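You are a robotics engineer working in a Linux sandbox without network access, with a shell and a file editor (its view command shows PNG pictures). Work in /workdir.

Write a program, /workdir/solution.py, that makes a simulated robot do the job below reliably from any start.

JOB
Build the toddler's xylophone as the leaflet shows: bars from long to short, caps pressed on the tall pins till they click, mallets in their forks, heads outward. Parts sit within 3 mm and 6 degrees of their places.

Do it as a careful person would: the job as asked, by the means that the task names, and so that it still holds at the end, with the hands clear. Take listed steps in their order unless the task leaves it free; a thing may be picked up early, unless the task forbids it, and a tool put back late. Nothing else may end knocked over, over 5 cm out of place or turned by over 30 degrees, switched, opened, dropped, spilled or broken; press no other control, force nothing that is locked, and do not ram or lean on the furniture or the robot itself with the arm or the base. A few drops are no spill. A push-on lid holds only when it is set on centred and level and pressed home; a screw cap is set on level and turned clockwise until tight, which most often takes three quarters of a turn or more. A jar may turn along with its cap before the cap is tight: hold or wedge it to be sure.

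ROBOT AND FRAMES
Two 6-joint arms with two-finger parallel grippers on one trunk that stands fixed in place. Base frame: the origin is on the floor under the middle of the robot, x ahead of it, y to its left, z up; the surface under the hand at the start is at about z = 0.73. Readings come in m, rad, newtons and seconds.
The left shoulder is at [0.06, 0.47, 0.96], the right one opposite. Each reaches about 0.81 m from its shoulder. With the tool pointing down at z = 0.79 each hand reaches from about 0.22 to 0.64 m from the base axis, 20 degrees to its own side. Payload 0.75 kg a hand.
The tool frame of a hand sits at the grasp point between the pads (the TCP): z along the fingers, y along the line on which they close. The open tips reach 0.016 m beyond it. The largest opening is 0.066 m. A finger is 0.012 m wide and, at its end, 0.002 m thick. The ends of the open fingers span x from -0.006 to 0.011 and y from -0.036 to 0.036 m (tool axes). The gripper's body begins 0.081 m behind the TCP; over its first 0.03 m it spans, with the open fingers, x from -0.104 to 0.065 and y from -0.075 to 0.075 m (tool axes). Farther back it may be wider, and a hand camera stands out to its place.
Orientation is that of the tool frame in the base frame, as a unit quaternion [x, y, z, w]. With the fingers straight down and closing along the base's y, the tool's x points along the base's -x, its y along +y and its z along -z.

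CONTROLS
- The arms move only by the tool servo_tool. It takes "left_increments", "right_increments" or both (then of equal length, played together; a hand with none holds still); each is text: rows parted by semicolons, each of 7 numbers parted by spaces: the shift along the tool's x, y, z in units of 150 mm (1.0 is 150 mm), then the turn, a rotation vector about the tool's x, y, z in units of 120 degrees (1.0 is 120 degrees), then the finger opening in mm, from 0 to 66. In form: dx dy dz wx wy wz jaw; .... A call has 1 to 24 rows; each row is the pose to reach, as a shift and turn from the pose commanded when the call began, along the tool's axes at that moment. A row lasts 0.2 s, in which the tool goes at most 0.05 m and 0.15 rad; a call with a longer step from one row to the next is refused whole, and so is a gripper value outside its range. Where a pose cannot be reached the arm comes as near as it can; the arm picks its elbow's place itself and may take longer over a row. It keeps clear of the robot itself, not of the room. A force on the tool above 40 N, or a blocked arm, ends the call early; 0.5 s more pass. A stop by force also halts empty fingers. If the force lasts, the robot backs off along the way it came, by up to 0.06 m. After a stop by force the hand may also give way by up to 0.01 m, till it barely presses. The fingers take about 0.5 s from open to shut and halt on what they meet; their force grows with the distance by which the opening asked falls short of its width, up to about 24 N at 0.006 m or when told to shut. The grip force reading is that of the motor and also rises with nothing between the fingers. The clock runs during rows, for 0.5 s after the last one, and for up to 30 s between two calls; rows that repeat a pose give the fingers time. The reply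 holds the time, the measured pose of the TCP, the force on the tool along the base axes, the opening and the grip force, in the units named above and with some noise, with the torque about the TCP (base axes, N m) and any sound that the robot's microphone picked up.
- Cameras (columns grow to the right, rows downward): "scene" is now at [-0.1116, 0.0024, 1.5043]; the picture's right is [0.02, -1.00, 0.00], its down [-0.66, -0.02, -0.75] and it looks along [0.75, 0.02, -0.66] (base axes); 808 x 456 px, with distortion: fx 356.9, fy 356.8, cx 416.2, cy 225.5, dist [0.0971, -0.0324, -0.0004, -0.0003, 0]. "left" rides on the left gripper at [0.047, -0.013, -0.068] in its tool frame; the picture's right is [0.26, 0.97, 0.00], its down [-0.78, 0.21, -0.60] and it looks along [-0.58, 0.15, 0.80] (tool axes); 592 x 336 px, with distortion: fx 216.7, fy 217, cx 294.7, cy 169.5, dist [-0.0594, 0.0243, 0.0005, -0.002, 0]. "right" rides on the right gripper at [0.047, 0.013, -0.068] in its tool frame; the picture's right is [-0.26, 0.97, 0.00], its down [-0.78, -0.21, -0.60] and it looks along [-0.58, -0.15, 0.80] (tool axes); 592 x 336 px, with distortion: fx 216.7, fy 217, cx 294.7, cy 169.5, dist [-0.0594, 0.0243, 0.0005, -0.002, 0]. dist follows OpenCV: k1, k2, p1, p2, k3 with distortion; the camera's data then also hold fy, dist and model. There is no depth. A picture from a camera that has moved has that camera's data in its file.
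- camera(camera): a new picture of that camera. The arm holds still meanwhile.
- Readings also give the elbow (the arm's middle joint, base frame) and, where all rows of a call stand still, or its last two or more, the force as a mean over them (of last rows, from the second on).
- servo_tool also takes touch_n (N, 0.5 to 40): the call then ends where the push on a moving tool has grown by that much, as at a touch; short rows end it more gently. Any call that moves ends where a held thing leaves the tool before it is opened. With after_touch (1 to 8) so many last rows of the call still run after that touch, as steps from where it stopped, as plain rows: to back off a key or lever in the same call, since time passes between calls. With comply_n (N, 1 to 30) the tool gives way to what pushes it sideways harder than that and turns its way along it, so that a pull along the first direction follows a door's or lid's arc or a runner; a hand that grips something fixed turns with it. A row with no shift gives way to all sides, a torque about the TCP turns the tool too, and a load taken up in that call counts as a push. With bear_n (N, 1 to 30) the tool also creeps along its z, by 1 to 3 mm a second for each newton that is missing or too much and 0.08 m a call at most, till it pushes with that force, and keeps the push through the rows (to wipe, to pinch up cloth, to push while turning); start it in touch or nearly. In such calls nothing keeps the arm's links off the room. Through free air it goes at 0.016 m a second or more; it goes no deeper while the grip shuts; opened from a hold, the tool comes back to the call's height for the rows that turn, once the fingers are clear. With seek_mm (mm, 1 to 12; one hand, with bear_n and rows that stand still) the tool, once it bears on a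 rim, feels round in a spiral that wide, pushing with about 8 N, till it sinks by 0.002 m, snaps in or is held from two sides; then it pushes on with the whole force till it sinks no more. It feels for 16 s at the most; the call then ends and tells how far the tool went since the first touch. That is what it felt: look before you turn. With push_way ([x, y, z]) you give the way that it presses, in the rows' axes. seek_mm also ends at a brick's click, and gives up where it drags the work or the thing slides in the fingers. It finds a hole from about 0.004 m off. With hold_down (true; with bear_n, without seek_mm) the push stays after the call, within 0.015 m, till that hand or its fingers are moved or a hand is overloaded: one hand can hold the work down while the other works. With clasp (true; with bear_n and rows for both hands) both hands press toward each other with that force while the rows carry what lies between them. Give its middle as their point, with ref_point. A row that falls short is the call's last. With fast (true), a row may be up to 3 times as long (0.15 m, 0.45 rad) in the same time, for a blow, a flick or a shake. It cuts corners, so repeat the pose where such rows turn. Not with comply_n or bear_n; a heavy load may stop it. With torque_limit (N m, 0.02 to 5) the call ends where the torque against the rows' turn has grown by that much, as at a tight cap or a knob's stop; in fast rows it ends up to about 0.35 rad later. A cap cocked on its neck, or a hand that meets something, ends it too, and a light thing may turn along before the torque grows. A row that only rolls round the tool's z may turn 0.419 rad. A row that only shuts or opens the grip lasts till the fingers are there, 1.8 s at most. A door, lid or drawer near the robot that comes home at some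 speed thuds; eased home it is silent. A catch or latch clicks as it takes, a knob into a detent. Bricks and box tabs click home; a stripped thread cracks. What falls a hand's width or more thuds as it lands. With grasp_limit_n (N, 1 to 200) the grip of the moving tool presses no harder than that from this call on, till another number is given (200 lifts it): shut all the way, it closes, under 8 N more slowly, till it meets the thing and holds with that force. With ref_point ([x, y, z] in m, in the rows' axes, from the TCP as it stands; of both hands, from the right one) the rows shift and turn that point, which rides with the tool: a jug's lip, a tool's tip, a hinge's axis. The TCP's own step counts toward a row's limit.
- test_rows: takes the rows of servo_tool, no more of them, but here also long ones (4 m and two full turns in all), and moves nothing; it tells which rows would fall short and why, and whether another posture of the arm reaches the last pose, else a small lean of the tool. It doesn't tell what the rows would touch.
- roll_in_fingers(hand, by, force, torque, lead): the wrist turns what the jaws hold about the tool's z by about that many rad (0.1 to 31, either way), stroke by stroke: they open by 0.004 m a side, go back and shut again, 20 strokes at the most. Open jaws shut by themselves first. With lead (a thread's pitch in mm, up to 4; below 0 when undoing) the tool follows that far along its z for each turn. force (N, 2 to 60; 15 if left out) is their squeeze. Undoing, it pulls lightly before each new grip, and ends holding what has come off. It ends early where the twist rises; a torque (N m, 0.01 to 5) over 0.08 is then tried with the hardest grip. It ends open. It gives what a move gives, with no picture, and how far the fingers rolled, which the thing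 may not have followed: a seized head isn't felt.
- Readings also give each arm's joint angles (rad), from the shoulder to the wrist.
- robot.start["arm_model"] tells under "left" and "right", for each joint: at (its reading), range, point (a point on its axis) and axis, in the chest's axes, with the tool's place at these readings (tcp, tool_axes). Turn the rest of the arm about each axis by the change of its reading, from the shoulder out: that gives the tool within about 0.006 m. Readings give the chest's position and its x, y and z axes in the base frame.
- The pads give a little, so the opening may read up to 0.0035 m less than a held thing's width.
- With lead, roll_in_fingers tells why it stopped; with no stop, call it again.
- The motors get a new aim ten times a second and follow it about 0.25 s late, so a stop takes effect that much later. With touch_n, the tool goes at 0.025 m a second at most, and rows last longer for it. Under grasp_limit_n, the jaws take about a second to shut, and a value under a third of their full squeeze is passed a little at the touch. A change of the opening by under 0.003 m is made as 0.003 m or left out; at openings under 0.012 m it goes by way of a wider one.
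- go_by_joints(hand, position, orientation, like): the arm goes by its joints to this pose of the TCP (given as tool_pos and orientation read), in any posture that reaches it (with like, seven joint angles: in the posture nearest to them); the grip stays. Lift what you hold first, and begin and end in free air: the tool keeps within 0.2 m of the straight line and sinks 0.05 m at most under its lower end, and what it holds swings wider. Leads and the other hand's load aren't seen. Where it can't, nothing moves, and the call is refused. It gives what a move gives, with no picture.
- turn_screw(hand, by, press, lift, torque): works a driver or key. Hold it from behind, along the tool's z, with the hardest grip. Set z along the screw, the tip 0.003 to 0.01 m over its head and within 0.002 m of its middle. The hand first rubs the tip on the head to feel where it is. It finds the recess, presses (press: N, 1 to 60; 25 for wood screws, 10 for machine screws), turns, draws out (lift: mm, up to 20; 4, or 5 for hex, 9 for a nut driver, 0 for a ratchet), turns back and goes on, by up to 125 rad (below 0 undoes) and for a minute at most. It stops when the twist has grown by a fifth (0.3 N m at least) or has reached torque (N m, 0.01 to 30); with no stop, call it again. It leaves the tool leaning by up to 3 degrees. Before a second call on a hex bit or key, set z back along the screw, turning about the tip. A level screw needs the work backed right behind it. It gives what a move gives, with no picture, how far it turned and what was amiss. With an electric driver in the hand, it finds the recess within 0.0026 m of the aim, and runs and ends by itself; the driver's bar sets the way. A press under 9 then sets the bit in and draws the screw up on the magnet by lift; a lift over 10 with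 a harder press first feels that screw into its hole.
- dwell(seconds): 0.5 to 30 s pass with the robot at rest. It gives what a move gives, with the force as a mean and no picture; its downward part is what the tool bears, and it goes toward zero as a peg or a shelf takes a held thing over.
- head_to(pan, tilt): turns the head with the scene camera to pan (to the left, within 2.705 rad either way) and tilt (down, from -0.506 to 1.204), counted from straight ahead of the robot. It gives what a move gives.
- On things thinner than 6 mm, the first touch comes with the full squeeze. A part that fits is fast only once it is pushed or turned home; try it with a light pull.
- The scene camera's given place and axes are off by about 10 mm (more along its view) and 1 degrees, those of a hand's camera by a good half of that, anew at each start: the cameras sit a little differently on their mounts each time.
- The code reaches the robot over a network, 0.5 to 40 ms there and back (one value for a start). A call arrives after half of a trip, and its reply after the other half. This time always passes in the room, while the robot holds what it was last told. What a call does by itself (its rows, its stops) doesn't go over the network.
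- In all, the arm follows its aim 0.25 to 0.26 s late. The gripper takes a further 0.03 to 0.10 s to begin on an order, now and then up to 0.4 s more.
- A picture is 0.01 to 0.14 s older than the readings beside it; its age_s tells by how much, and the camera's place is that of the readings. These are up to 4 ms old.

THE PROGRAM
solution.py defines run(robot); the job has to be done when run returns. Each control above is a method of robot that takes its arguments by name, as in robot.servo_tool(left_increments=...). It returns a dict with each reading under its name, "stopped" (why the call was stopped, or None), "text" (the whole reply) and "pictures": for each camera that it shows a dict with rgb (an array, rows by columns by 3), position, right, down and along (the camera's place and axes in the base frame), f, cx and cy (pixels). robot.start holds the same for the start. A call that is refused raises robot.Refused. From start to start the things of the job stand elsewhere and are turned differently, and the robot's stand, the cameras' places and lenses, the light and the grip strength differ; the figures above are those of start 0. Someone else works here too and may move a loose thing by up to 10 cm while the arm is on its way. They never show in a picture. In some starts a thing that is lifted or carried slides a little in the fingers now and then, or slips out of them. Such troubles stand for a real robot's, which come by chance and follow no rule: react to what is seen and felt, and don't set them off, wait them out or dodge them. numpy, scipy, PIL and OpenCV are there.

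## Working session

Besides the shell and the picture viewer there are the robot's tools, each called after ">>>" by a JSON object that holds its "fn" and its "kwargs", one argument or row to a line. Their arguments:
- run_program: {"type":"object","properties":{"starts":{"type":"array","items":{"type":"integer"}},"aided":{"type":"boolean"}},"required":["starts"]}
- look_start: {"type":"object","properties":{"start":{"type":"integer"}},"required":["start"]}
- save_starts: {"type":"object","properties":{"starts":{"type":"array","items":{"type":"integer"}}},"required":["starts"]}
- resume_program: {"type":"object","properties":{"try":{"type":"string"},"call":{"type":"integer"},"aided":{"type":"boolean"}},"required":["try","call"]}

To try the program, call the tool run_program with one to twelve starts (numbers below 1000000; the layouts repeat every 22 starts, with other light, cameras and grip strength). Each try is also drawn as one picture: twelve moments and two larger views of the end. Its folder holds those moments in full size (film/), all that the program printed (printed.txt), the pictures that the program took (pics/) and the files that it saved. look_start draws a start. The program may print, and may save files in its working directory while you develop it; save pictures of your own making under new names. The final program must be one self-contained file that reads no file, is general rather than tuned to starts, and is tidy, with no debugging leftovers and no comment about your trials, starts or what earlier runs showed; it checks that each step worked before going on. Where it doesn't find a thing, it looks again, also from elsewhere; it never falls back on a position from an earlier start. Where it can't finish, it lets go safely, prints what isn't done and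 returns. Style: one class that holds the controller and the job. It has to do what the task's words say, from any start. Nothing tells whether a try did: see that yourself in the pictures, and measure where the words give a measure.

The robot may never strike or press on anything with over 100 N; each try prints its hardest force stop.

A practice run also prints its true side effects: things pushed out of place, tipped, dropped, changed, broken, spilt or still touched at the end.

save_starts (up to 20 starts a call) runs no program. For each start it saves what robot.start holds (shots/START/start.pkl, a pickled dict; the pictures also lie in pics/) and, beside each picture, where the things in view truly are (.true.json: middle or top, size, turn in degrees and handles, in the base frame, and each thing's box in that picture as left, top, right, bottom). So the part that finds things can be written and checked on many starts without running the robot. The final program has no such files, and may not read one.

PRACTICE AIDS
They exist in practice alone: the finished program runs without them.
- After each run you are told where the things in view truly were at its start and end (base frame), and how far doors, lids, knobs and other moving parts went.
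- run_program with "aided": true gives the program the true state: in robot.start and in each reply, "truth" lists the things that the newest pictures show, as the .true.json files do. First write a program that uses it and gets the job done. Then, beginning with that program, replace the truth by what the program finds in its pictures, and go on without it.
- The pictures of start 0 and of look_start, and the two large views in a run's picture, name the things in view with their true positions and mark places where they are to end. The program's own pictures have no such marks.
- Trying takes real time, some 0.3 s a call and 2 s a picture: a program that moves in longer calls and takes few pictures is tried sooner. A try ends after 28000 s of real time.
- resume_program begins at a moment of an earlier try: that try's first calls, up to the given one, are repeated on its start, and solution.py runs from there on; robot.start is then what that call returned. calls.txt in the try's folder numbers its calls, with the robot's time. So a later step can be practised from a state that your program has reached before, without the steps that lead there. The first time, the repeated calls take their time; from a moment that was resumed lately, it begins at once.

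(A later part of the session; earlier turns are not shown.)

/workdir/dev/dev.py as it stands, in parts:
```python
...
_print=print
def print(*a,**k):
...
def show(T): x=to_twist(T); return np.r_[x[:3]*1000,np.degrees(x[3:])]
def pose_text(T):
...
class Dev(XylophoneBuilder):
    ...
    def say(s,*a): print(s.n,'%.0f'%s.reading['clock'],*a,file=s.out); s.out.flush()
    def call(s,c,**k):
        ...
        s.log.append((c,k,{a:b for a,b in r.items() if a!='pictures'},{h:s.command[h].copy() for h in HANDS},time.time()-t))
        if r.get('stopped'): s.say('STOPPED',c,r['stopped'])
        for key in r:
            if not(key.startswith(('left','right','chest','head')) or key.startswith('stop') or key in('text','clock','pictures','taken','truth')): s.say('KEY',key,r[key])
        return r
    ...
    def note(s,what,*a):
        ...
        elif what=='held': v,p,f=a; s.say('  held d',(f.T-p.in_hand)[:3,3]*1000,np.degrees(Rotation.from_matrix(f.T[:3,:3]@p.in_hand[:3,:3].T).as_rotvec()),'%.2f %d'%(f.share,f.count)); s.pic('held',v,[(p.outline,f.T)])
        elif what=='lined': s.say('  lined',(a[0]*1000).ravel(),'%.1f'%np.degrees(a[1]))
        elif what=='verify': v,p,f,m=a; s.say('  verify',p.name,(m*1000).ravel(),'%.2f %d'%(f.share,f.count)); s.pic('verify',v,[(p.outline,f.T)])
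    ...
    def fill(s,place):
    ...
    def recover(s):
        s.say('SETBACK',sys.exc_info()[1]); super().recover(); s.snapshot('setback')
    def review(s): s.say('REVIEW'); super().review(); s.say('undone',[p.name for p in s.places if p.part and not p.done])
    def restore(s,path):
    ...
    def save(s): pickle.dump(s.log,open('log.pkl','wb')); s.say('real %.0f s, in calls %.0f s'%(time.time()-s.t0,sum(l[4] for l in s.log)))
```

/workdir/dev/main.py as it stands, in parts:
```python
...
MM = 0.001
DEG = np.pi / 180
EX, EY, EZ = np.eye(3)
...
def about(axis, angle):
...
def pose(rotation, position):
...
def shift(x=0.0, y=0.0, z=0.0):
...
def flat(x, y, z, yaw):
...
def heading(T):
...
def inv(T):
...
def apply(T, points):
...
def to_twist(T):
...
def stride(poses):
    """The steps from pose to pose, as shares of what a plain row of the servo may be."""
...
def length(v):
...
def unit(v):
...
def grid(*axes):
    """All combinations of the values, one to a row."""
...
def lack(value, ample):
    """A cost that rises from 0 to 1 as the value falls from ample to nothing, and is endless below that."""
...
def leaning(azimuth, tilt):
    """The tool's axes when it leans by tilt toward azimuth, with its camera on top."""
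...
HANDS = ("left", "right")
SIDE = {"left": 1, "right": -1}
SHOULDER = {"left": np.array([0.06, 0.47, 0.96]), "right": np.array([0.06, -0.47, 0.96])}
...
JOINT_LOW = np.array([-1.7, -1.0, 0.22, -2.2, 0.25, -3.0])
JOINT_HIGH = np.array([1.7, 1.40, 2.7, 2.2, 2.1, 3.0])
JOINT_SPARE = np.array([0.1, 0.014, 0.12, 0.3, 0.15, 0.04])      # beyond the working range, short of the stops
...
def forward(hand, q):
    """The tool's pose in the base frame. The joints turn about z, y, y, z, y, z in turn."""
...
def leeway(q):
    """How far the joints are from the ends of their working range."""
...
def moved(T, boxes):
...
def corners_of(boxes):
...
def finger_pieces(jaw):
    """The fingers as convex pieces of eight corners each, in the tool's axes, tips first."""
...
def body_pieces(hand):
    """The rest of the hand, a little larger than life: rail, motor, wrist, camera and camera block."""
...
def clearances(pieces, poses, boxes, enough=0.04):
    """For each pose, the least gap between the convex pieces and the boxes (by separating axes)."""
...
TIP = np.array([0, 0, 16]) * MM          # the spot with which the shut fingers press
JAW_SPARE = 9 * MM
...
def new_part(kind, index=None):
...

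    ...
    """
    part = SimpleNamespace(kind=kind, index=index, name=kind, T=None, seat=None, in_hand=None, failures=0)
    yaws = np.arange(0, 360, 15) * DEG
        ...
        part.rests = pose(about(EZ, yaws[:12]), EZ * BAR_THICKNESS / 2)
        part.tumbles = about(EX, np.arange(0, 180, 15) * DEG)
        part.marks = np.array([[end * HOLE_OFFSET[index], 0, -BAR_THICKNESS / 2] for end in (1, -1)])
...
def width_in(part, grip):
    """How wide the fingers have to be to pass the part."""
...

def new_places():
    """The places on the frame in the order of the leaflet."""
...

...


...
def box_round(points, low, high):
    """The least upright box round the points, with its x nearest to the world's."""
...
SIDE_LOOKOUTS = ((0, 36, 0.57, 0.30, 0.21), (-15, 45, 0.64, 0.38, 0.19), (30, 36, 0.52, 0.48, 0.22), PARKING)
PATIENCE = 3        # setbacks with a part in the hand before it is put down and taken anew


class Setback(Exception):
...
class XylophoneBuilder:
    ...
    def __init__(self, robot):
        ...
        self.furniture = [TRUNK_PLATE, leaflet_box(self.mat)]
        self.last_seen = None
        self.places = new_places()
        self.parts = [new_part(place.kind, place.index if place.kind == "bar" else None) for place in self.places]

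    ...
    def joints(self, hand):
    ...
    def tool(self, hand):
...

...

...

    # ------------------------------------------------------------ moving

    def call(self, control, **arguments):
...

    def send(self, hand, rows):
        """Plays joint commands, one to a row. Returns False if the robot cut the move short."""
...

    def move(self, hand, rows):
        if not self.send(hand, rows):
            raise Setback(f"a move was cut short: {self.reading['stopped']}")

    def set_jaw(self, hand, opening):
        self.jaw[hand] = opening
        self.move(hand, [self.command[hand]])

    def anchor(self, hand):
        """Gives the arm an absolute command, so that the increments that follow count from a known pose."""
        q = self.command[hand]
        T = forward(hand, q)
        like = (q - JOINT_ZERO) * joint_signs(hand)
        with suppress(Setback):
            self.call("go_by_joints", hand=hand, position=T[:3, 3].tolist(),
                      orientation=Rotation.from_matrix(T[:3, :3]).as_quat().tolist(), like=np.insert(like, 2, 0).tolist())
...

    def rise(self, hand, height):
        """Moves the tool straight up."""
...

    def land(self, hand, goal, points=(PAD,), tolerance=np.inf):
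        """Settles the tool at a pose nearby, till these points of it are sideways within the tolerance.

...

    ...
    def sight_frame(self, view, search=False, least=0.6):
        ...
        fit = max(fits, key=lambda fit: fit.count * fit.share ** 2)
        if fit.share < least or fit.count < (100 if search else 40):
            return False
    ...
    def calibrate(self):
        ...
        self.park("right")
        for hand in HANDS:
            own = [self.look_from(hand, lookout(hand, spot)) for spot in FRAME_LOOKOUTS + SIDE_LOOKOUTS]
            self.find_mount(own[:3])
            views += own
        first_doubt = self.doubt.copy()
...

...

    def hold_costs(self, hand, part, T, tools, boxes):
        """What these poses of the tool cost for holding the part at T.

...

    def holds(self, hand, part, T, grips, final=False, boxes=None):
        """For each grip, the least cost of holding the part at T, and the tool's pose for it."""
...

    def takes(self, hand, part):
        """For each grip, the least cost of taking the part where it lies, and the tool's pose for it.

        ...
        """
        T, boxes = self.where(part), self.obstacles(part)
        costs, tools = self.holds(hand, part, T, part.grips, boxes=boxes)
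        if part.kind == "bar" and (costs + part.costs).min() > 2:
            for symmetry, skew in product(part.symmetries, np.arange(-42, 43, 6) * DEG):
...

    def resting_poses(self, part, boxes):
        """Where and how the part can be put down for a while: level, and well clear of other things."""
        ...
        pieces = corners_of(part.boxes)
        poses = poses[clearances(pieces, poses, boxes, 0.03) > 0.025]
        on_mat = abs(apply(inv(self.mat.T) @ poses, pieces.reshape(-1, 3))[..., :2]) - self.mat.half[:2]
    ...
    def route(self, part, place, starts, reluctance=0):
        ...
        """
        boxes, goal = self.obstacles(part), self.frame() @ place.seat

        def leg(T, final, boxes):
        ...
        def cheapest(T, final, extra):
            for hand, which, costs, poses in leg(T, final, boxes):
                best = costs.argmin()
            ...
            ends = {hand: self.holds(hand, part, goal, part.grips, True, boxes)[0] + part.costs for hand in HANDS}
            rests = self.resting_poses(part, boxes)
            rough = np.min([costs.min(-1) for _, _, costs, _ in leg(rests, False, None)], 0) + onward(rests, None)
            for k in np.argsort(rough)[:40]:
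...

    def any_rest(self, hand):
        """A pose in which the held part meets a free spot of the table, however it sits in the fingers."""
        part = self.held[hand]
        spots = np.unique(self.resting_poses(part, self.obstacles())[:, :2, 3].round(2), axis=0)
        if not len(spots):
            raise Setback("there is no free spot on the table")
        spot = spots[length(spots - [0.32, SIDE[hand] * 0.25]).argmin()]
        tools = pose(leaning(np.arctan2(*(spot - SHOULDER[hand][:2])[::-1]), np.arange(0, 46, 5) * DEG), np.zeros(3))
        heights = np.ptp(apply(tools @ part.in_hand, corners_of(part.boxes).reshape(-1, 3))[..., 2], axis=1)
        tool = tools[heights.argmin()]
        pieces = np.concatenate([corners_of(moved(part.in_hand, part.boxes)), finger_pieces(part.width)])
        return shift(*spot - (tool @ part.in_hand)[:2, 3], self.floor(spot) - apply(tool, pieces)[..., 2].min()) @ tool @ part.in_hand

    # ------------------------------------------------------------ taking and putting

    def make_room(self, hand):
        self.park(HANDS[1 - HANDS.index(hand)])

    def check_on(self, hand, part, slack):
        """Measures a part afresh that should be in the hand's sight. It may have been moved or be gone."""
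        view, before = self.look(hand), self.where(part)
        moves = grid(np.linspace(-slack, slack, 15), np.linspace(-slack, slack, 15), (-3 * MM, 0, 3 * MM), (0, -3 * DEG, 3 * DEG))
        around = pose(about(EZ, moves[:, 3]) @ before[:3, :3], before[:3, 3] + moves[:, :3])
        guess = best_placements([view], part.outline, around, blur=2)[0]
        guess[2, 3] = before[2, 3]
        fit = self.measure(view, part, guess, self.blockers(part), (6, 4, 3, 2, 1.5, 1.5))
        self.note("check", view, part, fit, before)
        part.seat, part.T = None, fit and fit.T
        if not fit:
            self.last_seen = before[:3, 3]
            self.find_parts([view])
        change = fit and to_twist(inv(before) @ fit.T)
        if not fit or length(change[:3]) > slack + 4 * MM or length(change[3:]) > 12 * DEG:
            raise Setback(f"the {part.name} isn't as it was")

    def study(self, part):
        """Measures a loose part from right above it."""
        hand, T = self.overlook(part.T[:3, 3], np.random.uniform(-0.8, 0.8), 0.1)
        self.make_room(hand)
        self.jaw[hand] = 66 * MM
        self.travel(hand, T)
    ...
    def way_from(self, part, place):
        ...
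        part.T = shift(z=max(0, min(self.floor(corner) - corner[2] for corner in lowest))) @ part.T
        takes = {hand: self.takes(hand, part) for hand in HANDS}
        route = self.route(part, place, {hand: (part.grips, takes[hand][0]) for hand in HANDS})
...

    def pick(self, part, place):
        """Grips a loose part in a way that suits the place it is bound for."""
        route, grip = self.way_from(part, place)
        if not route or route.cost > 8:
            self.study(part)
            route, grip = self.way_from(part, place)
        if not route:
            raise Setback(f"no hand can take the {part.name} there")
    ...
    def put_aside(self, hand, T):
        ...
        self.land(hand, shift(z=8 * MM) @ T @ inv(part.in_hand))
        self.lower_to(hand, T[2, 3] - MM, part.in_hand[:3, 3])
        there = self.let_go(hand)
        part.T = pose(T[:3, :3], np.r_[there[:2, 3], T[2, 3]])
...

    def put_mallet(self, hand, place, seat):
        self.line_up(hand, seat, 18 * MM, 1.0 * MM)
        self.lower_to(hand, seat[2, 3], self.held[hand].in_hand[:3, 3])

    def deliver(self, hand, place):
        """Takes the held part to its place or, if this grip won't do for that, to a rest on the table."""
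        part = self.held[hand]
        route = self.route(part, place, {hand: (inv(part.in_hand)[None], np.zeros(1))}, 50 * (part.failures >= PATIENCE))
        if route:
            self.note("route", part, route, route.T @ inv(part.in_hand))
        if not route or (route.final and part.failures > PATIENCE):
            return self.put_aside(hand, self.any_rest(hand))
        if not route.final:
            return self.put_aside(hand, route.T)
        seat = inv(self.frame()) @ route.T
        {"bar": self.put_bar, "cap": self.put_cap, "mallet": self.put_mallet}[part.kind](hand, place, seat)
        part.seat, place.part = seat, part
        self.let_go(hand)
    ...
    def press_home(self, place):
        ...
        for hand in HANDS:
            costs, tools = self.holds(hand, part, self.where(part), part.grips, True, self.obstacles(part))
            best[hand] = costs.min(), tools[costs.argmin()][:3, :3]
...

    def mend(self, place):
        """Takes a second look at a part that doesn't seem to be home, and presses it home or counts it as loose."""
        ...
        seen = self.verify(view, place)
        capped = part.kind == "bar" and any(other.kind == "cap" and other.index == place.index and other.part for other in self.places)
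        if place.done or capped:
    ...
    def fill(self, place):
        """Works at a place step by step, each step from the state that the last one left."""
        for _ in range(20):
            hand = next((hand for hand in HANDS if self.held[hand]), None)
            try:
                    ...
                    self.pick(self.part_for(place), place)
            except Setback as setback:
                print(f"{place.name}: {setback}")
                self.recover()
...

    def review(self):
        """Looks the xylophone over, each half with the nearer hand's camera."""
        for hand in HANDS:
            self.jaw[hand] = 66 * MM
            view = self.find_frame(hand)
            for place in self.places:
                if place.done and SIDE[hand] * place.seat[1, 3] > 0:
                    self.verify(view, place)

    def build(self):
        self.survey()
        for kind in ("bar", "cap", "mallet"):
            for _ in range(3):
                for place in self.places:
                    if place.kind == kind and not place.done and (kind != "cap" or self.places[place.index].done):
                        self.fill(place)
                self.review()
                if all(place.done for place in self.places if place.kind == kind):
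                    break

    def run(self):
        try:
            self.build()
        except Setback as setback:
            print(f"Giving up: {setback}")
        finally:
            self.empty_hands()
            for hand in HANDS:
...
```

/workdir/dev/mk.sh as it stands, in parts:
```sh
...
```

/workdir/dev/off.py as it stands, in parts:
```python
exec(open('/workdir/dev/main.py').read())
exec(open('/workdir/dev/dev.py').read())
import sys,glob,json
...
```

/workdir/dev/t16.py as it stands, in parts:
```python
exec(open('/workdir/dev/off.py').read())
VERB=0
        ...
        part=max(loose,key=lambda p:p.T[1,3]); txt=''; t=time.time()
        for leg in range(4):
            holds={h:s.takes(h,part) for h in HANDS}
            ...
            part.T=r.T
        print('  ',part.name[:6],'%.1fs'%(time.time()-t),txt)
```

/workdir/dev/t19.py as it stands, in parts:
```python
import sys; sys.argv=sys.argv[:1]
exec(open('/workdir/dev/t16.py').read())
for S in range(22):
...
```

```bash
cd /workdir && cp -r src src_v21 && cat > /tmp/e.py <<'E'
import sys; sys.path.insert(0,'/workdir/dev'); from sub import *
# ---- geometry
sub('B','part.tumbles = about(EX, np.arange(0, 180, 15) * DEG)','part.tumbles = about(EX, np.arange(-75, 91, 15) * DEG)')
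sub('B','''def new_places():''','''def pushed(T, spot, way, radius):
    """Where a thing of that radius slides from T when a finger takes a spot of it along the way."""
    for _ in range(10):
        arm = (spot - T[:3, 3]) * [1, 1, 0]
        T = flat(*(spot + way / 10), np.cross(arm, way / 10)[2] / (radius ** 2 + arm @ arm)) @ shift(*-spot) @ T
        spot = spot + way / 10
    return T


def new_places():''')
# ---- control
sub('D','''        self.last_seen = None
''','''        self.last_seen = None
        self.mishaps = []       # the tool's poses at the setbacks with the present place
''')
sub('D','''    # ------------------------------------------------------------ moving
''','''    def surroundings(self, part, sunk=1.5 * MM):
        """What a hand that holds the part must keep clear of. The fingers may touch the table."""
        return self.obstacles(part) + moved(shift(z=-sunk), self.floor_boxes())

    # ------------------------------------------------------------ moving
''')
between('D','    def send(self, hand, rows):','    def set_jaw','''    def move(self, hand, rows):
        """Plays joint commands, one to a row."""
        rows = np.vstack([self.command[hand], np.clip(rows, JOINT_LOW - JOINT_SPARE, JOINT_HIGH + JOINT_SPARE)])
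        rows = np.vstack([np.linspace(a, b, 2 + int(stride(forward(hand, np.array([a, b])))[0] / 2.4))[1:] for a, b in zip(rows, rows[1:])])
        for first in range(0, len(rows), 24):
            poses = forward(hand, np.vstack([self.command[hand], rows[first:first + 24]]))
            steps = to_twist(inv(poses[0]) @ poses[1:]) / np.repeat([0.15, 120 * DEG], 3)
            text = "; ".join(" ".join(f"{v:.6f}" for v in step) + f" {self.jaw[hand] / MM:.1f}" for step in steps)
            reply = self.call("servo_tool", **{hand + "_increments": text}, fast=bool(stride(poses).max() > 0.98))
            self.command[hand] = rows[first:first + 24][-1].copy()
            if reply["stopped"] or "out of reach" in reply["text"]:
                self.command[hand], self.anchored[hand] = self.joints(hand), False
                raise Setback(f"a move was cut short: {reply['stopped'] or 'out of reach'}")

''')
between('D','    def rise(self, hand, height):','    def land(','''    def glide(self, hand, way, pace=0.3):
        """Moves the tool along a straight way."""
        start = self.joints(hand)
        poses = pose(np.eye(3), np.outer([0.25, 0.5, 0.75, 1], way)) @ self.tool_at(hand, start)
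        self.follow(hand, self.joints_for(hand, poses, start[5]), pace)

    def rise(self, hand, height):
        self.glide(hand, height * EZ)

''')
sub('D','fit.count < (100 if search else 40)','fit.count < (100 if search else 28)')
# ---- planning
between('F','    def hold_costs(','    def holds(','''    def pose_costs(self, hand, tools):
        """What these poses of the tool cost: more as joints come near their ends, and where things went wrong before."""
        tilt = np.arcsin(np.minimum(length(tools[:, :2, 2]), 1))
        costs = 2 * lack(leeway(self.joints_for(hand, tools)), 0.25) + 0.5 * (tools[:, 2, 0] < 0) + (tilt / DEG - 30) ** 2 / 2000
        for T in self.mishaps:
            apart = (length((tools - T)[:, :2, 3]) / 0.04) ** 2 + ((tools - T)[:, :3, :3] ** 2).sum((1, 2)) / 0.2
            costs += np.exp(-apart)
        return costs

    def hold_costs(self, hand, part, T, tools, boxes):
        """What these poses of the tool cost for holding the part at T: more as the hand comes near the boxes, if any."""
        costs = self.pose_costs(hand, tools)
        if boxes:
            widths = width_in(part, inv(T) @ tools)
            for width in np.unique(widths):
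                chosen = np.isfinite(costs) & (widths == width)
                costs[chosen] += 2 * lack(clearances(finger_pieces(width + JAW_SPARE), tools[chosen], boxes, 4 * MM) - MM, 3 * MM)
            chosen = np.isfinite(costs)
            costs[chosen] += 2 * lack(clearances(body_pieces(hand), tools[chosen], boxes, 15 * MM), 15 * MM)
        return costs

''')
sub('F','''    def takes(self, hand, part):
        """For each grip, the least cost of taking the part where it lies, and the tool's pose for it.''','''    def takes(self, hand, part, T):
        """For each grip, the least cost of taking the part that lies at T, and the tool's pose for it.''')
sub('F','''        T, boxes = self.where(part), self.obstacles(part)
''','''        boxes = self.surroundings(part)
''')
sub('F','if part.kind == "bar" and (costs + part.costs).min() > 2:','if part.kind == "bar" and T[2, 2] > 0.9 and (costs + part.costs).min() > 2:')
sub('F','''    def resting_poses(self, part, boxes):''','''    def resting_poses(self, part):''')
sub('F','poses = poses[clearances(pieces, poses, boxes, 0.03) > 0.025]','poses = poses[clearances(pieces, poses, self.obstacles(part), 0.03) > 0.025]')
sub('F','''        boxes, goal = self.obstacles(part), self.frame() @ place.seat
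''','''        boxes, goal = self.surroundings(part), self.frame() @ place.seat
        at_first = boxes if part.in_hand is None else self.surroundings(part, 8 * MM)
''')
sub('F','for hand, which, costs, poses in leg(T, final, boxes):','for hand, which, costs, poses in leg(T, final, at_first):')
sub('F','''            rests = self.resting_poses(part, boxes)
''','''            rests = self.resting_poses(part)
''')
between('F','    def any_rest(',None,'''    def any_rest(self, hand):
        """A pose in which the held part meets a free spot of the table, however it sits in the fingers."""
        part, boxes = self.held[hand], self.obstacles()
        spots = np.unique(self.resting_poses(part)[:, :2, 3].round(2), axis=0)
        ways = pose(leaning(*grid(np.arange(-90, 91, 30) * DEG, np.arange(0, 51, 10) * DEG).T), np.zeros(3))
        own = corners_of(moved(part.in_hand, part.boxes))
        pieces = np.concatenate([own, finger_pieces(part.width)])
        ways[:, :3, 3] = -np.c_[(ways @ part.in_hand)[:, :2, 3], apply(ways, pieces.reshape(-1, 3))[..., 2].min(1)]
        tools = np.array([shift(*spot, self.floor(spot)) @ way for spot in spots for way in ways]).reshape(-1, 4, 4)
        costs = (self.pose_costs(hand, tools) + 100 * apply(tools, own.reshape(-1, 3))[..., 2].max(1)
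                 + 2 * lack(clearances(np.concatenate([pieces, body_pieces(hand)]), tools, boxes), 0.04))
        if not np.isfinite(costs).any():
            raise Setback("there is no free spot on the table")
        return tools[costs.argmin()] @ part.in_hand

    def pushes(self, part):
        """The ways in which a loose part can be pushed: at which spot, along which way, and where it then lies."""
        corners = corners_of(moved(part.T, part.boxes))
        bottom = np.sort(corners[0, :, 2])[3] if part.kind == "bar" else corners[..., 2].min()
        body = box_round(corners[-1], 0, 2 * corners[-1, :, 2].max())
        for axis, side, far in product((0, 1), (1, -1), (0.02, 0.035, 0.05)):
            inward, across = -side * body.T[:3, axis], body.half[1 - axis] * body.T[:3, 1 - axis]
            for share in (0, 0.45, -0.45, 0.85, -0.85) if length(across) > 0.02 else (0,):
                spot = body.T[:3, 3] - body.half[axis] * inward + share * across
                end = pushed(part.T, spot, far * inward, 0.8 * body.half[:2].max())
                end = flat(*end[:2, 3], min(self.floor(end[:3, 3]), bottom + 2 * MM), heading(end)) @ part.rests[0]
                on_table = 0.22 < end[0, 3] < 0.8 and abs(end[1, 3]) < 0.62
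                if on_table and clearances(corners_of(part.boxes), end[None], self.surroundings(part))[0] > -2 * MM:
                    yield spot, far * inward, end

    def best_push(self, part):
        """The push after which a part is best taken: cost, hand, the tool's first pose, its way and the part's last pose."""
        boxes, fingers, options = self.surroundings(part, 3 * MM), finger_pieces(0), []
        ways = leaning(*grid(np.arange(-90, 91, 15) * DEG, np.arange(5, 56, 10) * DEG).T)
        for spot, way, end in self.pushes(part):
            after = min(self.takes(hand, part, end)[0].min() for hand in HANDS)
            after = min(after, 20 + 20 * min(length((end[:3, 3] - shoulder)[:2]) for shoulder in SHOULDER.values()))
            for hand, back in product(HANDS, (0.01, 0.016, 0.026)):
                start = spot - back * unit(way)
                start[2] = max(self.floor(start), spot[2] - 0.014)
                tools = pose(ways, start) @ shift(*-TIP)
                whole = way + back * unit(way)
                costs = 2 * lack(clearances(fingers, tools, moved(part.T, part.boxes)) - 2 * MM, 3 * MM) + 60 * back
                for share in (0, 0.5, 1):
                    chosen = np.isfinite(costs)
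                    if chosen.any():
                        there = shift(*share * whole) @ tools[chosen]
                        costs[chosen] += (self.pose_costs(hand, there) / 2 + lack(clearances(fingers, there, boxes, 4 * MM), 3 * MM)
                                          + lack(clearances(body_pieces(hand), there, boxes, 15 * MM), 15 * MM))
                options.append((after + costs.min(), hand, tools[costs.argmin()], whole, end))
        return min((option for option in options if np.isfinite(option[0])), key=lambda option: option[0], default=None)
''')
# ---- job
sub('G','takes = {hand: self.takes(hand, part) for hand in HANDS}','takes = {hand: self.takes(hand, part, part.T) for hand in HANDS}')
sub('G','''    def pick(self, part, place):''','''    def shove(self, part, hand, tool, way, end):
        """Pushes a loose part with the shut fingertips, from that pose of the tool along the way."""
        grip = inv(part.T) @ tool
        self.note("shove", part, hand, tool, way, end)
        self.make_room(hand)
        self.jaw[hand] = 0
        self.travel(hand, shift(z=0.035) @ tool @ shift(z=-0.02))
        self.check_on(hand, part, 12 * MM)
        start = pose(tool[:3, :3], apply(part.T @ grip, TIP)) @ shift(*-TIP)
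        hover = corners_of(moved(part.T, part.boxes))[..., 2].max() - apply(start, TIP)[2] + 8 * MM
        self.travel(hand, shift(z=hover + 8 * MM) @ start)
        self.land(hand, shift(z=hover) @ start, (TIP,), 1.5 * MM)
        part.T, self.last_seen = None, end[:3, 3]
        self.lower_to(hand, apply(start, TIP)[2] - MM, TIP)
        self.glide(hand, way - MM * EZ, 0.12)
        self.glide(hand, 0.035 * EZ - 8 * MM * unit(way))

    def pick(self, part, place):''')
sub('G','''        if not route or route.cost > 8:
            self.study(part)
            route, grip = self.way_from(part, place)
''','''        if not route or route.cost > AWKWARD:
            self.study(part)
            route, grip = self.way_from(part, place)
        if not route or route.cost > AWKWARD:
            push = self.best_push(part)
            if push and (not route or push[0] < route.cost):
                return self.shove(part, *push[1:])
''')
sub('G','''        """Grips a loose part in a way that suits the place it is bound for."""''','''        """Grips a loose part in a way that suits the place it is bound for. One that lies awkwardly is pushed first."""''')
sub('D','''PATIENCE = 3        # setbacks with a part in the hand before it is put down and taken anew
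''','''PATIENCE = 3        # setbacks with a part in the hand before it is put down and taken anew
AWKWARD = 8         # the cost of a route above which a part is better pushed elsewhere first
''')
sub('G','''        self.lower_to(hand, T[2, 3] - MM, part.in_hand[:3, 3])
        there''','''        if self.lower_to(hand, T[2, 3] - MM, part.in_hand[:3, 3]) > 12 * MM:
            raise Setback(f"the {part.name} doesn't get down to the table")
        there''')
between('G','    def put_mallet(','    def deliver(','''    def put_mallet(self, hand, place, seat):
        """The forks don't guide a mallet along its handle, so it is set in anew if it has drifted that way."""
        aim = seat
        for attempt in range(3):
            if attempt:
                self.rise(hand, 0.025)
            self.line_up(hand, aim, 18 * MM, 1.0 * MM)
            self.lower_to(hand, seat[2, 3], self.held[hand].in_hand[:3, 3])
            self.inspect(hand)
            miss, lean = self.misfit(hand, seat)
            self.note("lined", miss, lean)
            drift = miss.mean(0) @ self.frame()[:3, 1]
            if abs(drift) < (1 + 0.3 * attempt) * MM:
                break
            aim = shift(y=-0.7 * drift) @ aim

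''')
sub('G','costs, tools = self.holds(hand, part, self.where(part), part.grips, True, self.obstacles(part))','costs, tools = self.holds(hand, part, self.where(part), part.grips, True, self.surroundings(part))')
# ---- run
between('H','    def mend(','        capped =','''    def look_closer(self, place):
        """Verifies a place from right above it."""
        hand, T = self.overlook(self.where(place.part)[:3, 3], np.random.uniform(-0.8, 0.8), 0.12)
        self.make_room(hand)
        self.jaw[hand] = 66 * MM
        view = self.look_from(hand, T)
        if not self.sight_frame(view):
            view = self.find_frame(hand)
        return self.verify(view, place)

    def mend(self, place):
        """Takes a second look at a part that doesn't seem to be home, and presses it home or counts it as loose."""
        part, seen = place.part, self.look_closer(place)
''')
sub('H','''        for hand in HANDS:
            with suppress(Setback):
                if self.held[hand]:''','''        for hand in HANDS:
            self.mishaps.append(self.tool(hand))
            with suppress(Setback):
                if self.held[hand]:''')
sub('H','''        for _ in range(20):
            hand = next''','''        self.mishaps = []
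        for _ in range(20):
            hand = next''')
sub('H','''            except Setback as setback:
                print(f"{place.name}: {setback}")''','''            except (Setback, ValueError) as setback:
                print(f"{place.name}: {setback}")''')
between('H','    def review(','    def run(self):','''    def review(self):
        """Looks the xylophone over, each half with the nearer hand's camera, and closer at what seems amiss."""
        for hand in HANDS:
            self.jaw[hand] = 66 * MM
            view = self.find_frame(hand)
            done = [place for place in self.places if place.done and SIDE[hand] * place.seat[1, 3] > 0]
            for place in done:
                self.verify(view, place)
            for place in done:
                if not place.done:
                    self.look_closer(place)

    def build(self):
        self.survey()
        due = []
        for kind in ("bar", "cap", "mallet"):
            due += [place for place in self.places if place.kind == kind]
            for _ in range(3):
                for place in due:
                    if not place.done and (place.kind != "cap" or self.places[place.index].done):
                        self.fill(place)
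                with suppress(Setback):
                    self.review()
                if all(place.done for place in due):
                    break

''')
sub('dev/dev.py',"        elif what=='lined':","        elif what=='shove': p,h,T,w,e=a; s.say('SHOVE',p.name,h,show(p.T),pose_text(T),'way',w*1000,'end',show(e))\n        elif what=='lined':")
sub('dev/dev.py',"s.say('SETBACK',sys.exc_info()[1]);","s.say('SETBACK',sys.exc_info()[1] if isinstance(sys.exc_info()[1],Setback) else 'EXC '+traceback.format_exc());")
sub('dev/dev.py',"key.startswith('stop')" if False else "if r.get('stopped'):","if r.get('stopped') or 'out of reach' in r['text']:")
sub('dev/dev.py',"s.say('STOPPED',c,r['stopped'])","s.say('STOPPED',c,r['stopped'],[x for x in r['text'].split('\\n') if 'reach' in x])")
between('dev/t16.py',"        for leg in range(4):","            a=holds",'''        for leg in range(6):
            holds={h:s.takes(h,part,part.T) for h in HANDS}
            r=s.route(part,place,{h:(part.grips,holds[h][0]) for h in HANDS})
            if not r or r.cost>AWKWARD:
                push=s.best_push(part); txt+=' [%s]'%(r and '%.1f'%r.cost)
                if push and (not r or push[0]<r.cost):
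                    txt+=' PUSH %.1f %s from %s tool %s way %s end %s\\n'%(push[0],push[1],show(part.T),pose_text(push[2]),push[3]*1000,show(push[4])); part.T=push[4]; continue
            if not r: txt+=' NOWAY'; break
''')
sub('dev/t16.py',"        print('  ',part.name[:6]","        if '[' in txt or len(sys.argv)==2: print('  ',part.name[:6]")
E
python3 /tmp/e.py && dev/mk.sh && time python3 dev/t16.py 13 14 18 4 21
```

```text
1888 solution.py
START 13
   purple 13.2s  [None] PUSH 0.7 right from [ 595.  -512.    -3.5    0.     0.     0. ] tool [ 568.8 -496.8   14.5] az 90 tilt 25 xz 0.42 way [ -0. -60.  -0.] end [ 597.6 -549.    -3.5    0.     0.    26.6]
 r 0.0 (593,-551 az27 t30 l0.25)sk-0 u5>(545,-145 az0 t30 l0.40)
START 14
   pink b 10.6s  [None] PUSH 37.7 left from [742.  254.   -3.5   0.    0.  -85. ] tool [706.1 305.6  11.3] az -30 tilt 45 xz 0.71 way [29.9  2.6  0. ] end [751.4 253.4  -3.5  -0.   -0.  -97.4]
 [None] NOWAY
START 18
   green  13.5s  [None] PUSH 0.7 right from [ 532.  -514.    -3.5    0.     0.   177. ] tool [ 474.4 -495.7   14.5] az 90 tilt 25 xz 0.42 way [ -3.1 -59.9  -0. ] end [ 530.2 -537.4   -3.5   -0.    -0.  -157.4]
 r 0.9 (515,-544 az23 t40 l0.21)sk0 u-5>(534,-13 az0 t40 l0.12)
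   teal b 8.6s  [9.2] r 9.2 (713,-348 az53 t35 l0.01)sk36 u5>(544,-57 az0 t35 l0.23)
START 4
START 21
   orange 8.8s  [10.4] PUSH 3.2 left from [726.  305.    3.3 -13.2  15.2 -81.2] tool [741.2 342.7  14.7] az 0 tilt 35 xz 0.57 way [-65.4  -8.7  -0. ] end [689.3 297.7   5.5   0.    0.  -62.1]
 l 1.1 (682,312 az-62 t35 l0.09)sk-0 u-5>(534,75 az0 t35 l0.30)
real	1m29.623s
user	1m28.906s
sys	0m0.391s
```

```bash
cd /workdir && ls shots/14/pics; python3 -c "
import json
for t in json.load(open('shots/14/pics/000_scene.true.json'))['things']: print(t['name'],t.get('centre'),t.get('size'),t.get('yaw'),t.get('tilt'))
"; python3 -c "
import cv2
im=cv2.imread('shots/14/pics/000_scene.png'); cv2.imwrite('v/a.png',cv2.resize(im[80:400,100:740],None,fx=2.4,fy=2.4,interpolation=cv2.INTER_CUBIC))"
```

```text
000_left.json
000_left.png
000_left.true.json
000_right.json
000_right.png
000_right.true.json
000_scene.json
000_scene.png
000_scene.true.json
xylophone frame [0.521, -0.035, 0.766] [0.37, 0.192, 0.054] -90.0 0
red tone bar [0.439, -0.448, 0.744] [0.024, 0.16, 0.011] -23.0 0
orange tone bar [0.496, 0.24, 0.744] [0.024, 0.151, 0.011] -173.0 0
yellow tone bar [0.366, 0.187, 0.742] [0.024, 0.143, 0.011] 153.0 9
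green tone bar [0.564, -0.379, 0.744] [0.024, 0.138, 0.011] 174.0 0
teal tone bar [0.595, -0.27, 0.744] [0.024, 0.131, 0.011] -88.0 0
blue tone bar [0.592, 0.226, 0.744] [0.024, 0.123, 0.011] -148.0 0
purple tone bar [0.672, -0.469, 0.744] [0.024, 0.116, 0.011] -179.0 0
pink tone bar [0.742, 0.254, 0.735] [0.024, 0.113, 0.011] -175.0 0
xylophone mallet [0.676, 0.062, 0.755] [0.161, 0.026, 0.026] 90.0 7
xylophone mallet [0.675, -0.133, 0.755] [0.161, 0.026, 0.026] -90.0 7
pin cap [0.469, 0.376, 0.746] [0.016, 0.016, 0.014] 60.0 0
pin cap [0.469, -0.304, 0.746] [0.016, 0.016, 0.014] -57.0 0
pin cap [0.697, 0.352, 0.746] [0.016, 0.016, 0.014] 169.0 0
pin cap [0.52, -0.31, 0.746] [0.016, 0.016, 0.014] -37.0 0
pin cap [0.431, 0.293, 0.746] [0.016, 0.016, 0.014] 158.0 0
```

View /workdir/v/a.png

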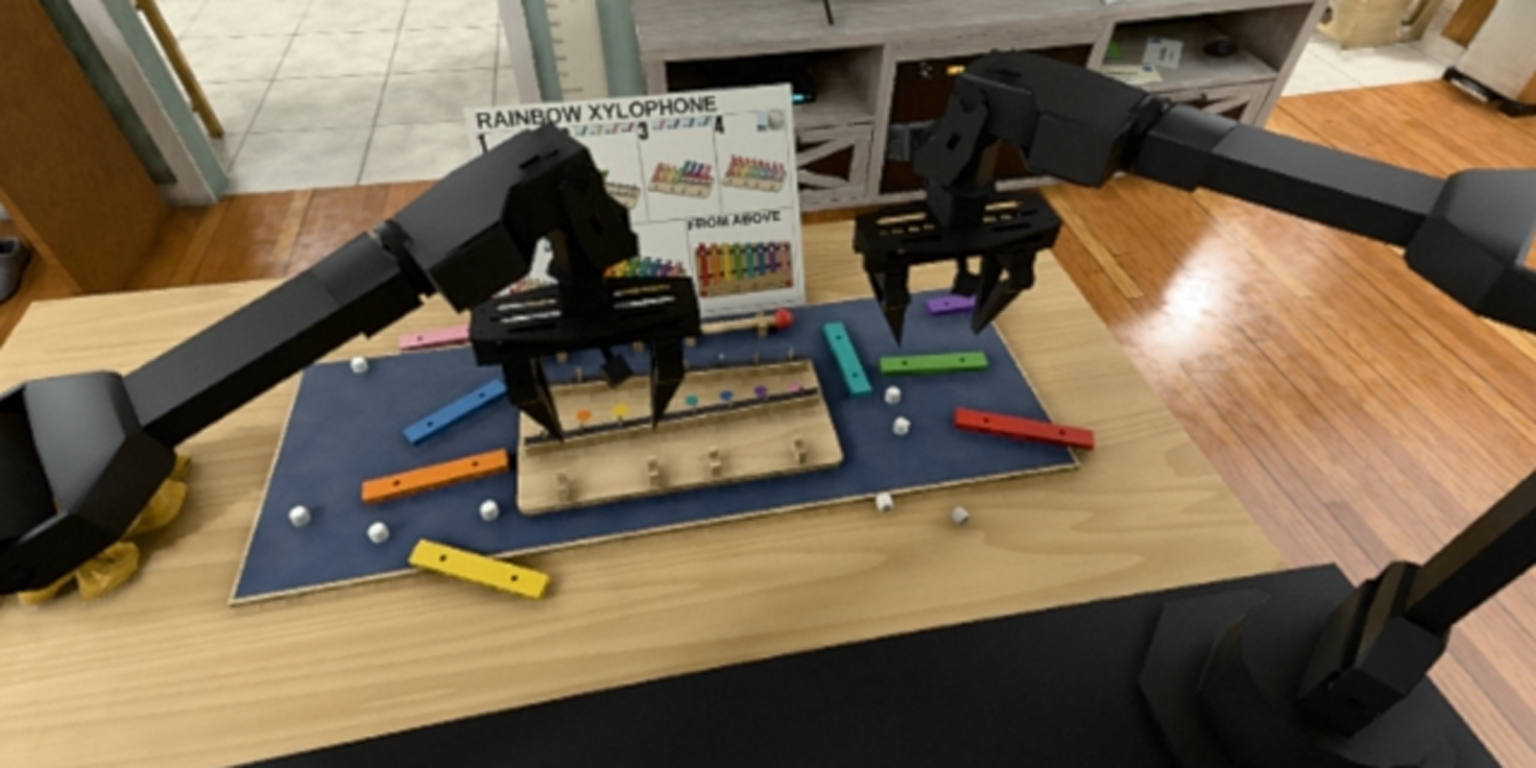

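```bash
cd /workdir && cat > /tmp/e.py <<'E'
import sys; sys.path.insert(0,'/workdir/dev'); from sub import *
between('F','    def pushes(',None,'''    def pushes(self, part):
        """The ways to move a loose part with the shut fingertips: the spot that they touch, their way, and their run-ups.

        They can push at its sides, or drag a bar by one of its holes.
        """
        corners = corners_of(moved(part.T, part.boxes))[-1]
        body = box_round(corners, 0, 2 * corners[:, 2].max() - 16 * MM)
        for axis, side, far in product((0, 1), (1, -1), (0.02, 0.035, 0.05)):
            inward, across = -side * body.T[:3, axis], body.half[1 - axis] * body.T[:3, 1 - axis]
            for share in (0, 0.45, -0.45, 0.85, -0.85) if length(across) > 0.02 else (0,):
                yield body.T[:3, 3] - body.half[axis] * inward + share * across, far * inward, (0.01, 0.016, 0.026)
        if part.kind == "bar" and part.T[2, 2] > 0.98:
            for hole, azimuth, far in product(apply(part.T, -part.marks), np.arange(0, 360, 30) * DEG, (0.025, 0.05, 0.1)):
                yield hole, far * about(EZ, heading(part.T) + azimuth)[:, 0], (0,)

    def push_costs(self, hand, part, tools, way, boxes):
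        """What these first poses of the tool cost for a push along the way."""
        fingers, costs = finger_pieces(0), np.zeros(len(tools))
        for share in (0, 1, 0.5):
            chosen = np.isfinite(costs)
            if chosen.any():
                there = shift(*share * way) @ tools[chosen]
                costs[chosen] += (self.pose_costs(hand, there) / 2 + lack(clearances(fingers, there, boxes, 4 * MM), 3 * MM)
                                  + lack(clearances(body_pieces(hand), there, boxes, 15 * MM), 15 * MM))
        return costs

    def prospect(self, part, T):
        """The cost of taking a part that lies at T or, if that can't be done, a high one that falls as it comes into reach."""
        tools = (T @ part.symmetries[:, None] @ part.grips).reshape(-1, 4, 4)
        room = max(leeway(self.joints_for(hand, tools[tools[:, 2, 2] < -0.5])).max() for hand in HANDS)
        return min([self.takes(hand, part, T)[0].min() for hand in HANDS] + [20 - 100 * min(room, 0)])

    def best_push(self, part):
        """The push after which a part is best taken: cost, hand, the tool's first pose, its way and the part's last pose."""
        boxes, own, options = self.surroundings(part, 3 * MM), moved(part.T, part.boxes), []
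        ways = leaning(*grid(np.arange(-90, 91, 15) * DEG, np.arange(5, 56, 10) * DEG).T)
        bottom = np.sort(corners_of(own)[0, :, 2])[3]
        for spot, way, run_ups in self.pushes(part):
            end = pushed(part.T, spot, way, 0.8 * part.boxes[-1].half[0])
            end = flat(*end[:2, 3], min(self.floor(end[:3, 3]), bottom), heading(end)) @ part.rests[0]
            on_table = 0.22 < end[0, 3] < 0.8 and abs(end[1, 3]) < 0.62
            if not on_table or clearances(corners_of(part.boxes), end[None], boxes)[0] < -2 * MM:
                continue
            found = []
            for hand, run_up in product(HANDS, run_ups):
                start, whole = spot - run_up * unit(way), way + run_up * unit(way)
                tools = pose(ways, np.r_[start[:2], max(self.floor(start), start[2])]) @ shift(*-TIP)
                costs = self.push_costs(hand, part, tools, whole, boxes) + 10 * length(whole)
                if run_up:
                    costs += 2 * lack(clearances(finger_pieces(0), tools, own) - 2 * MM, 3 * MM)
                found.append((costs.min(), hand, tools[costs.argmin()], whole, end))
            cost, *push = min(found, key=lambda option: option[0])
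            if np.isfinite(cost):
                options.append((cost + self.prospect(part, end), *push))
        return min(options, key=lambda option: option[0], default=None)
''')
sub('F','def push_costs(self, hand, part, tools, way, boxes):','def push_costs(self, hand, tools, way, boxes):')
sub('F','self.push_costs(hand, part, tools, whole, boxes)','self.push_costs(hand, tools, whole, boxes)')
sub('G','''        self.lower_to(hand, apply(start, TIP)[2] - MM, TIP)
        self.glide(hand, way - MM * EZ, 0.12)
        self.glide(hand, 0.035 * EZ - 8 * MM * unit(way))
''','''        self.lower_to(hand, apply(start, TIP)[2] - 4 * MM, TIP)
        self.slide(hand, way, 4 * MM)
        self.rise(hand, 0.035)
''')
between('D','    def glide(','    def land(','''    def rise(self, hand, height):
        """Moves the tool straight up."""
        start = self.joints(hand)
        poses = pose(np.eye(3), np.outer([0.25, 0.5, 0.75, 1], height * EZ)) @ self.tool_at(hand, start)
        self.follow(hand, self.joints_for(hand, poses, start[5]), 0.3)

''')
E
python3 /tmp/e.py && dev/mk.sh && time python3 dev/t16.py 13 14 18 4 21
```

```text
1904 solution.py
START 13
   purple 28.5s  [None] PUSH 0.3 right from [ 595.  -512.    -3.5    0.     0.     0. ] tool [ 562.9 -505.2   16.5] az -90 tilt 25 xz 0.42 way [ 12.5 -21.7   0. ] end [ 606.7 -526.4   -3.5    0.     0.    13.1]
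 r 0.1 (603,-527 az13 t20 l0.30)sk-0 u5>(547,-145 az0 t20 l0.36)
START 14
   pink b 30.5s  [None] PUSH 84.9 left from [742.  254.   -3.5   0.    0.  -85. ] tool [729.5 290.8  13.3] az -30 tilt 45 xz 0.71 way [-4.4 49.8  0. ] end [737.6 303.8  -3.5   0.    0.  -85. ]
 [None] PUSH 18.5 left from [737.6 303.8  -3.5   0.    0.  -85. ] tool [706.6 276.5  11.3] az 0 tilt 45 xz 0.71 way [29.9  2.6  0. ] end [752.5 306.9  -3.5   0.    0.  -74.4]
 [17.4] PUSH 15.1 left from [752.5 306.9  -3.5   0.    0.  -74.4] tool [721.1 386.4   7.1] az 0 tilt 35 xz 0.57 way [ 12.4 -44.3  -0. ] end [757.9 287.6  -3.5   0.    0.  -74.4]
 [15.0] l 15.0 (750,319 az-32 t-45 l0.00)sk-42 u25>(288,-89 az-105 t-45 l0.27) r 0.0 (281,-115 az-105 t30 l0.30)sk0 u5>(545,-189 az0 t30 l0.30)
START 18
   green  27.1s  [None] PUSH 0.3 right from [ 532.  -514.    -3.5    0.     0.   177. ] tool [ 493.8 -505.2   16.5] az -90 tilt 25 xz 0.42 way [-22.3 -11.3   0. ] end [ 509.7 -521.6   -3.5   -0.    -0.  -177.4]
 r 2.1 (525,-521 az-177 t30 l0.11)sk0 u-5>(535,-13 az0 t30 l0.05)
   teal b 19.8s  [9.2] PUSH 1.1 right from [ 716.  -343.     5.5   -0.    -0.   -91. ] tool [ 706.5 -376.7   24.1] az -15 tilt 35 xz 0.57 way [-85.7  51.5   0. ] end [ 657.3 -304.4    5.5   -0.    -0.  -140.1]
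 r 0.1 (653,-308 az40 t30 l0.28)sk0 u5>(545,-57 az0 t30 l0.20)
START 4
START 21
   orange 8.3s  [10.4] PUSH 2.3 left from [726.  305.    3.3 -13.2  15.2 -81.2] tool [735.2 341.9  20.7] az 0 tilt 35 xz 0.57 way [-59.5  -7.9  -0. ] end [689.4 297.7   5.5   0.    0.  -62. ]
 l 1.1 (682,312 az-62 t35 l0.09)sk-0 u-5>(534,75 az0 t35 l0.30)
real	2m25.430s
user	2m25.111s
sys	0m0.355s
```

```bash
cd /workdir && cat > /tmp/e.py <<'E'
import sys; sys.path.insert(0,'/workdir/dev'); from sub import *
between('B','def pushed(','def new_places','''def pushed(T, spot, way, radius):
    """The poses through which a thing of that radius slides from T when a finger takes a spot of it along the way."""
    poses = [T]
    for touch in np.linspace(spot, spot + way, 12, endpoint=False):
        arm = (touch - poses[-1][:3, 3]) * [1, 1, 0]
        swing = np.cross(arm, way / 12)[2] / (radius ** 2 + arm @ arm)
        poses.append(flat(*(touch + way / 12), swing) @ shift(*-touch) @ poses[-1])
    return poses[1:]


''')
sub('F','''np.arange(0, 360, 30) * DEG, (0.025, 0.05, 0.1)):
                yield hole, far * about(EZ, heading(part.T) + azimuth)[:, 0], (0,)''','''np.arange(0, 360, 30) * DEG, (0.03, 0.06, 0.11, 0.2)):
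                yield hole, far * about(EZ, heading(self.mat.T) + azimuth)[:, 0], (0,)''')
between('F','    def prospect(','    def best_push(','''    def prospect(self, part, T):
        """The cost of taking a part if it lay at T. Where that is high, what counts is how much nearer it has come."""
        now, then = (min(length((there[:3, 3] - shoulder)[:2]) for shoulder in SHOULDER.values()) for there in (part.T, T))
        return min([self.takes(hand, part, T)[0].min() for hand in HANDS] + [max(5, AWKWARD + 100 * (then - now))])

''')
between('F','            end = pushed(part.T','            found = []','''            path = pushed(part.T, spot, way, 0.8 * part.boxes[-1].half[0])
            levels = [bottom] * (len(path) - 1) + [min(self.floor(path[-1][:3, 3]), bottom)]
            path = np.array([flat(*T[:2, 3], level, heading(T)) for T, level in zip(path, levels)]) @ part.rests[0]
            end = path[-1]
            on_table = 0.22 < end[0, 3] < 0.8 and abs(end[1, 3]) < 0.62
            if not on_table or clearances(corners_of(part.boxes), path[3:], boxes).min() < -3 * MM:
                continue
''')
sub('G','''        if not route or route.cost > AWKWARD:
            self.study(part)
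            route, grip = self.way_from(part, place)
        if not route or route.cost > AWKWARD:
            push = self.best_push(part)
            if push and (not route or push[0] < route.cost):
                return self.shove(part, *push[1:])
''','''        if not route or route.cost > AWKWARD:
            self.study(part)
            route, grip = self.way_from(part, place)
        if not route or route.cost > AWKWARD + 3 * part.shoves:
            push = self.best_push(part)
            if push and (not route or push[0] < route.cost):
                return self.shove(part, *push[1:])
''')
sub('G','''        part.T, self.last_seen = None, end[:3, 3]
        self.lower_to''','''        part.T, part.shoves, self.last_seen = None, part.shoves + 1, end[:3, 3]
        self.mishaps.append(start)
        self.lower_to''')
sub('B','in_hand=None, failures=0)','in_hand=None, failures=0, shoves=0)')
sub('D',"# the tool's poses at the setbacks with the present place","# the tool's poses at the setbacks and pushes for the present place")
E
python3 /tmp/e.py && dev/mk.sh && time python3 dev/t16.py 14 13 18 21
```

```text
1907 solution.py
START 14
   pink b 60.1s  [None] PUSH 8.1 left from [742.  254.   -3.5   0.    0.  -85. ] tool [730.1 285.1  15.1] az 0 tilt 35 xz 0.57 way [  0. 110.   0.] end [740.1 363.9  -3.5   0.    0.  -88.5]
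 [None] PUSH 8.7 left from [740.1 363.9  -3.5   0.    0.  -88.5] tool [730.4 397.5  15.1] az -15 tilt 35 xz 0.57 way [ 0. 30.  0.] end [739.9 393.9  -3.5   0.    0.  -88.9]
 [None] PUSH 8.8 left from [739.9 393.9  -3.5   0.    0.  -88.9] tool [730.4 422.7  15.1] az 15 tilt 35 xz 0.57 way [ 0. 30.  0.] end [739.7 423.9  -3.5   0.    0.  -89.2]
 [None] PUSH 7.0 left from [739.7 423.9  -3.5   0.    0.  -89.2] tool [731.3 450.5  15.1] az 30 tilt 35 xz 0.57 way [-30.  52.   0.] end [717.  476.8  -3.5   0.    0.  -75.7]
 [9.7] PUSH 3.9 left from [717.  476.8  -3.5   0.    0.  -75.7] tool [725.7 528.6   8.5] az 15 tilt 25 xz 0.42 way [-64.  -16.3  -0. ] end [694.1 471.7  -3.5   0.    0.  -44.6]
 l 2.8 (688,478 az-45 t-30 l0.14)sk0 u5>(288,2 az-165 t-30 l0.19)
START 13
   purple 32.1s  [None] PUSH 0.4 right from [ 595.  -512.    -3.5    0.     0.     0. ] tool [ 562.9 -505.2   16.5] az -90 tilt 25 xz 0.42 way [ 15. -26.   0.] end [ 608.8 -529.2   -3.5    0.     0.    15.8]
 r 0.1 (605,-530 az16 t25 l0.21)sk-0 u5>(546,-145 az0 t25 l0.40)
START 18
   green  41.3s  [None] PUSH 0.3 right from [ 532.  -514.    -3.5    0.     0.   177. ] tool [ 493.8 -505.2   16.5] az -90 tilt 25 xz 0.42 way [-26. -15.   0.] end [ 506.  -524.2   -3.5   -0.    -0.  -175.8]
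 r 1.9 (521,-523 az-176 t30 l0.13)sk-0 u-5>(535,-13 az0 t30 l0.05)
   teal b 28.5s  [9.2] PUSH 1.0 right from [ 716.  -343.     5.5   -0.    -0.   -91. ] tool [ 706.5 -376.7   24.1] az -15 tilt 35 xz 0.57 way [-60.   0.   0.] end [ 673.6 -348.     5.5   -0.    -0.  -120.4]
 r 0.3 (671,-353 az60 t35 l0.17)sk0 u5>(544,-57 az0 t35 l0.23)
START 21
   orange 10.6s  [10.4] PUSH 2.3 left from [726.  305.    3.3 -13.2  15.2 -81.2] tool [735.2 341.9  20.7] az 0 tilt 35 xz 0.57 way [-59.5  -7.9  -0. ] end [689.4 297.7   5.5   0.    0.  -62. ]
 l 1.1 (682,312 az-62 t35 l0.09)sk0 u-5>(534,75 az0 t35 l0.30)
real	3m21.739s
user	3m17.015s
sys	0m0.304s
```

```bash
cd /workdir && cat > /tmp/e.py <<'E'
import sys; sys.path.insert(0,'/workdir/dev'); from sub import *
sub('F','+ 10 * length(whole)','+ 4 * length(whole)')
sub('F','max(5, AWKWARD + 100','max(4, AWKWARD + 100')
sub('H','for _ in range(20):','for _ in range(30):')
E
python3 /tmp/e.py; cat > dev/x10.py <<'E'
def run(robot):
    s=Dev(robot)
    try:
        s.survey()
        for place in s.places[:8]:
            r,_=s.way_from(s.parts[place.index],place)
            s.say(place.name,r and r.cost)
            if not r or r.cost>6: s.fill(place)
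        for h in HANDS: s.park(h)
    except ZeroDivisionError: pass
    except Exception: s.say('EXC',traceback.format_exc()); _print('EXC')
    finally: s.save()
E
dev/mk.sh dev/dev.py dev/x10.py
```

```text
1986 solution.py
```

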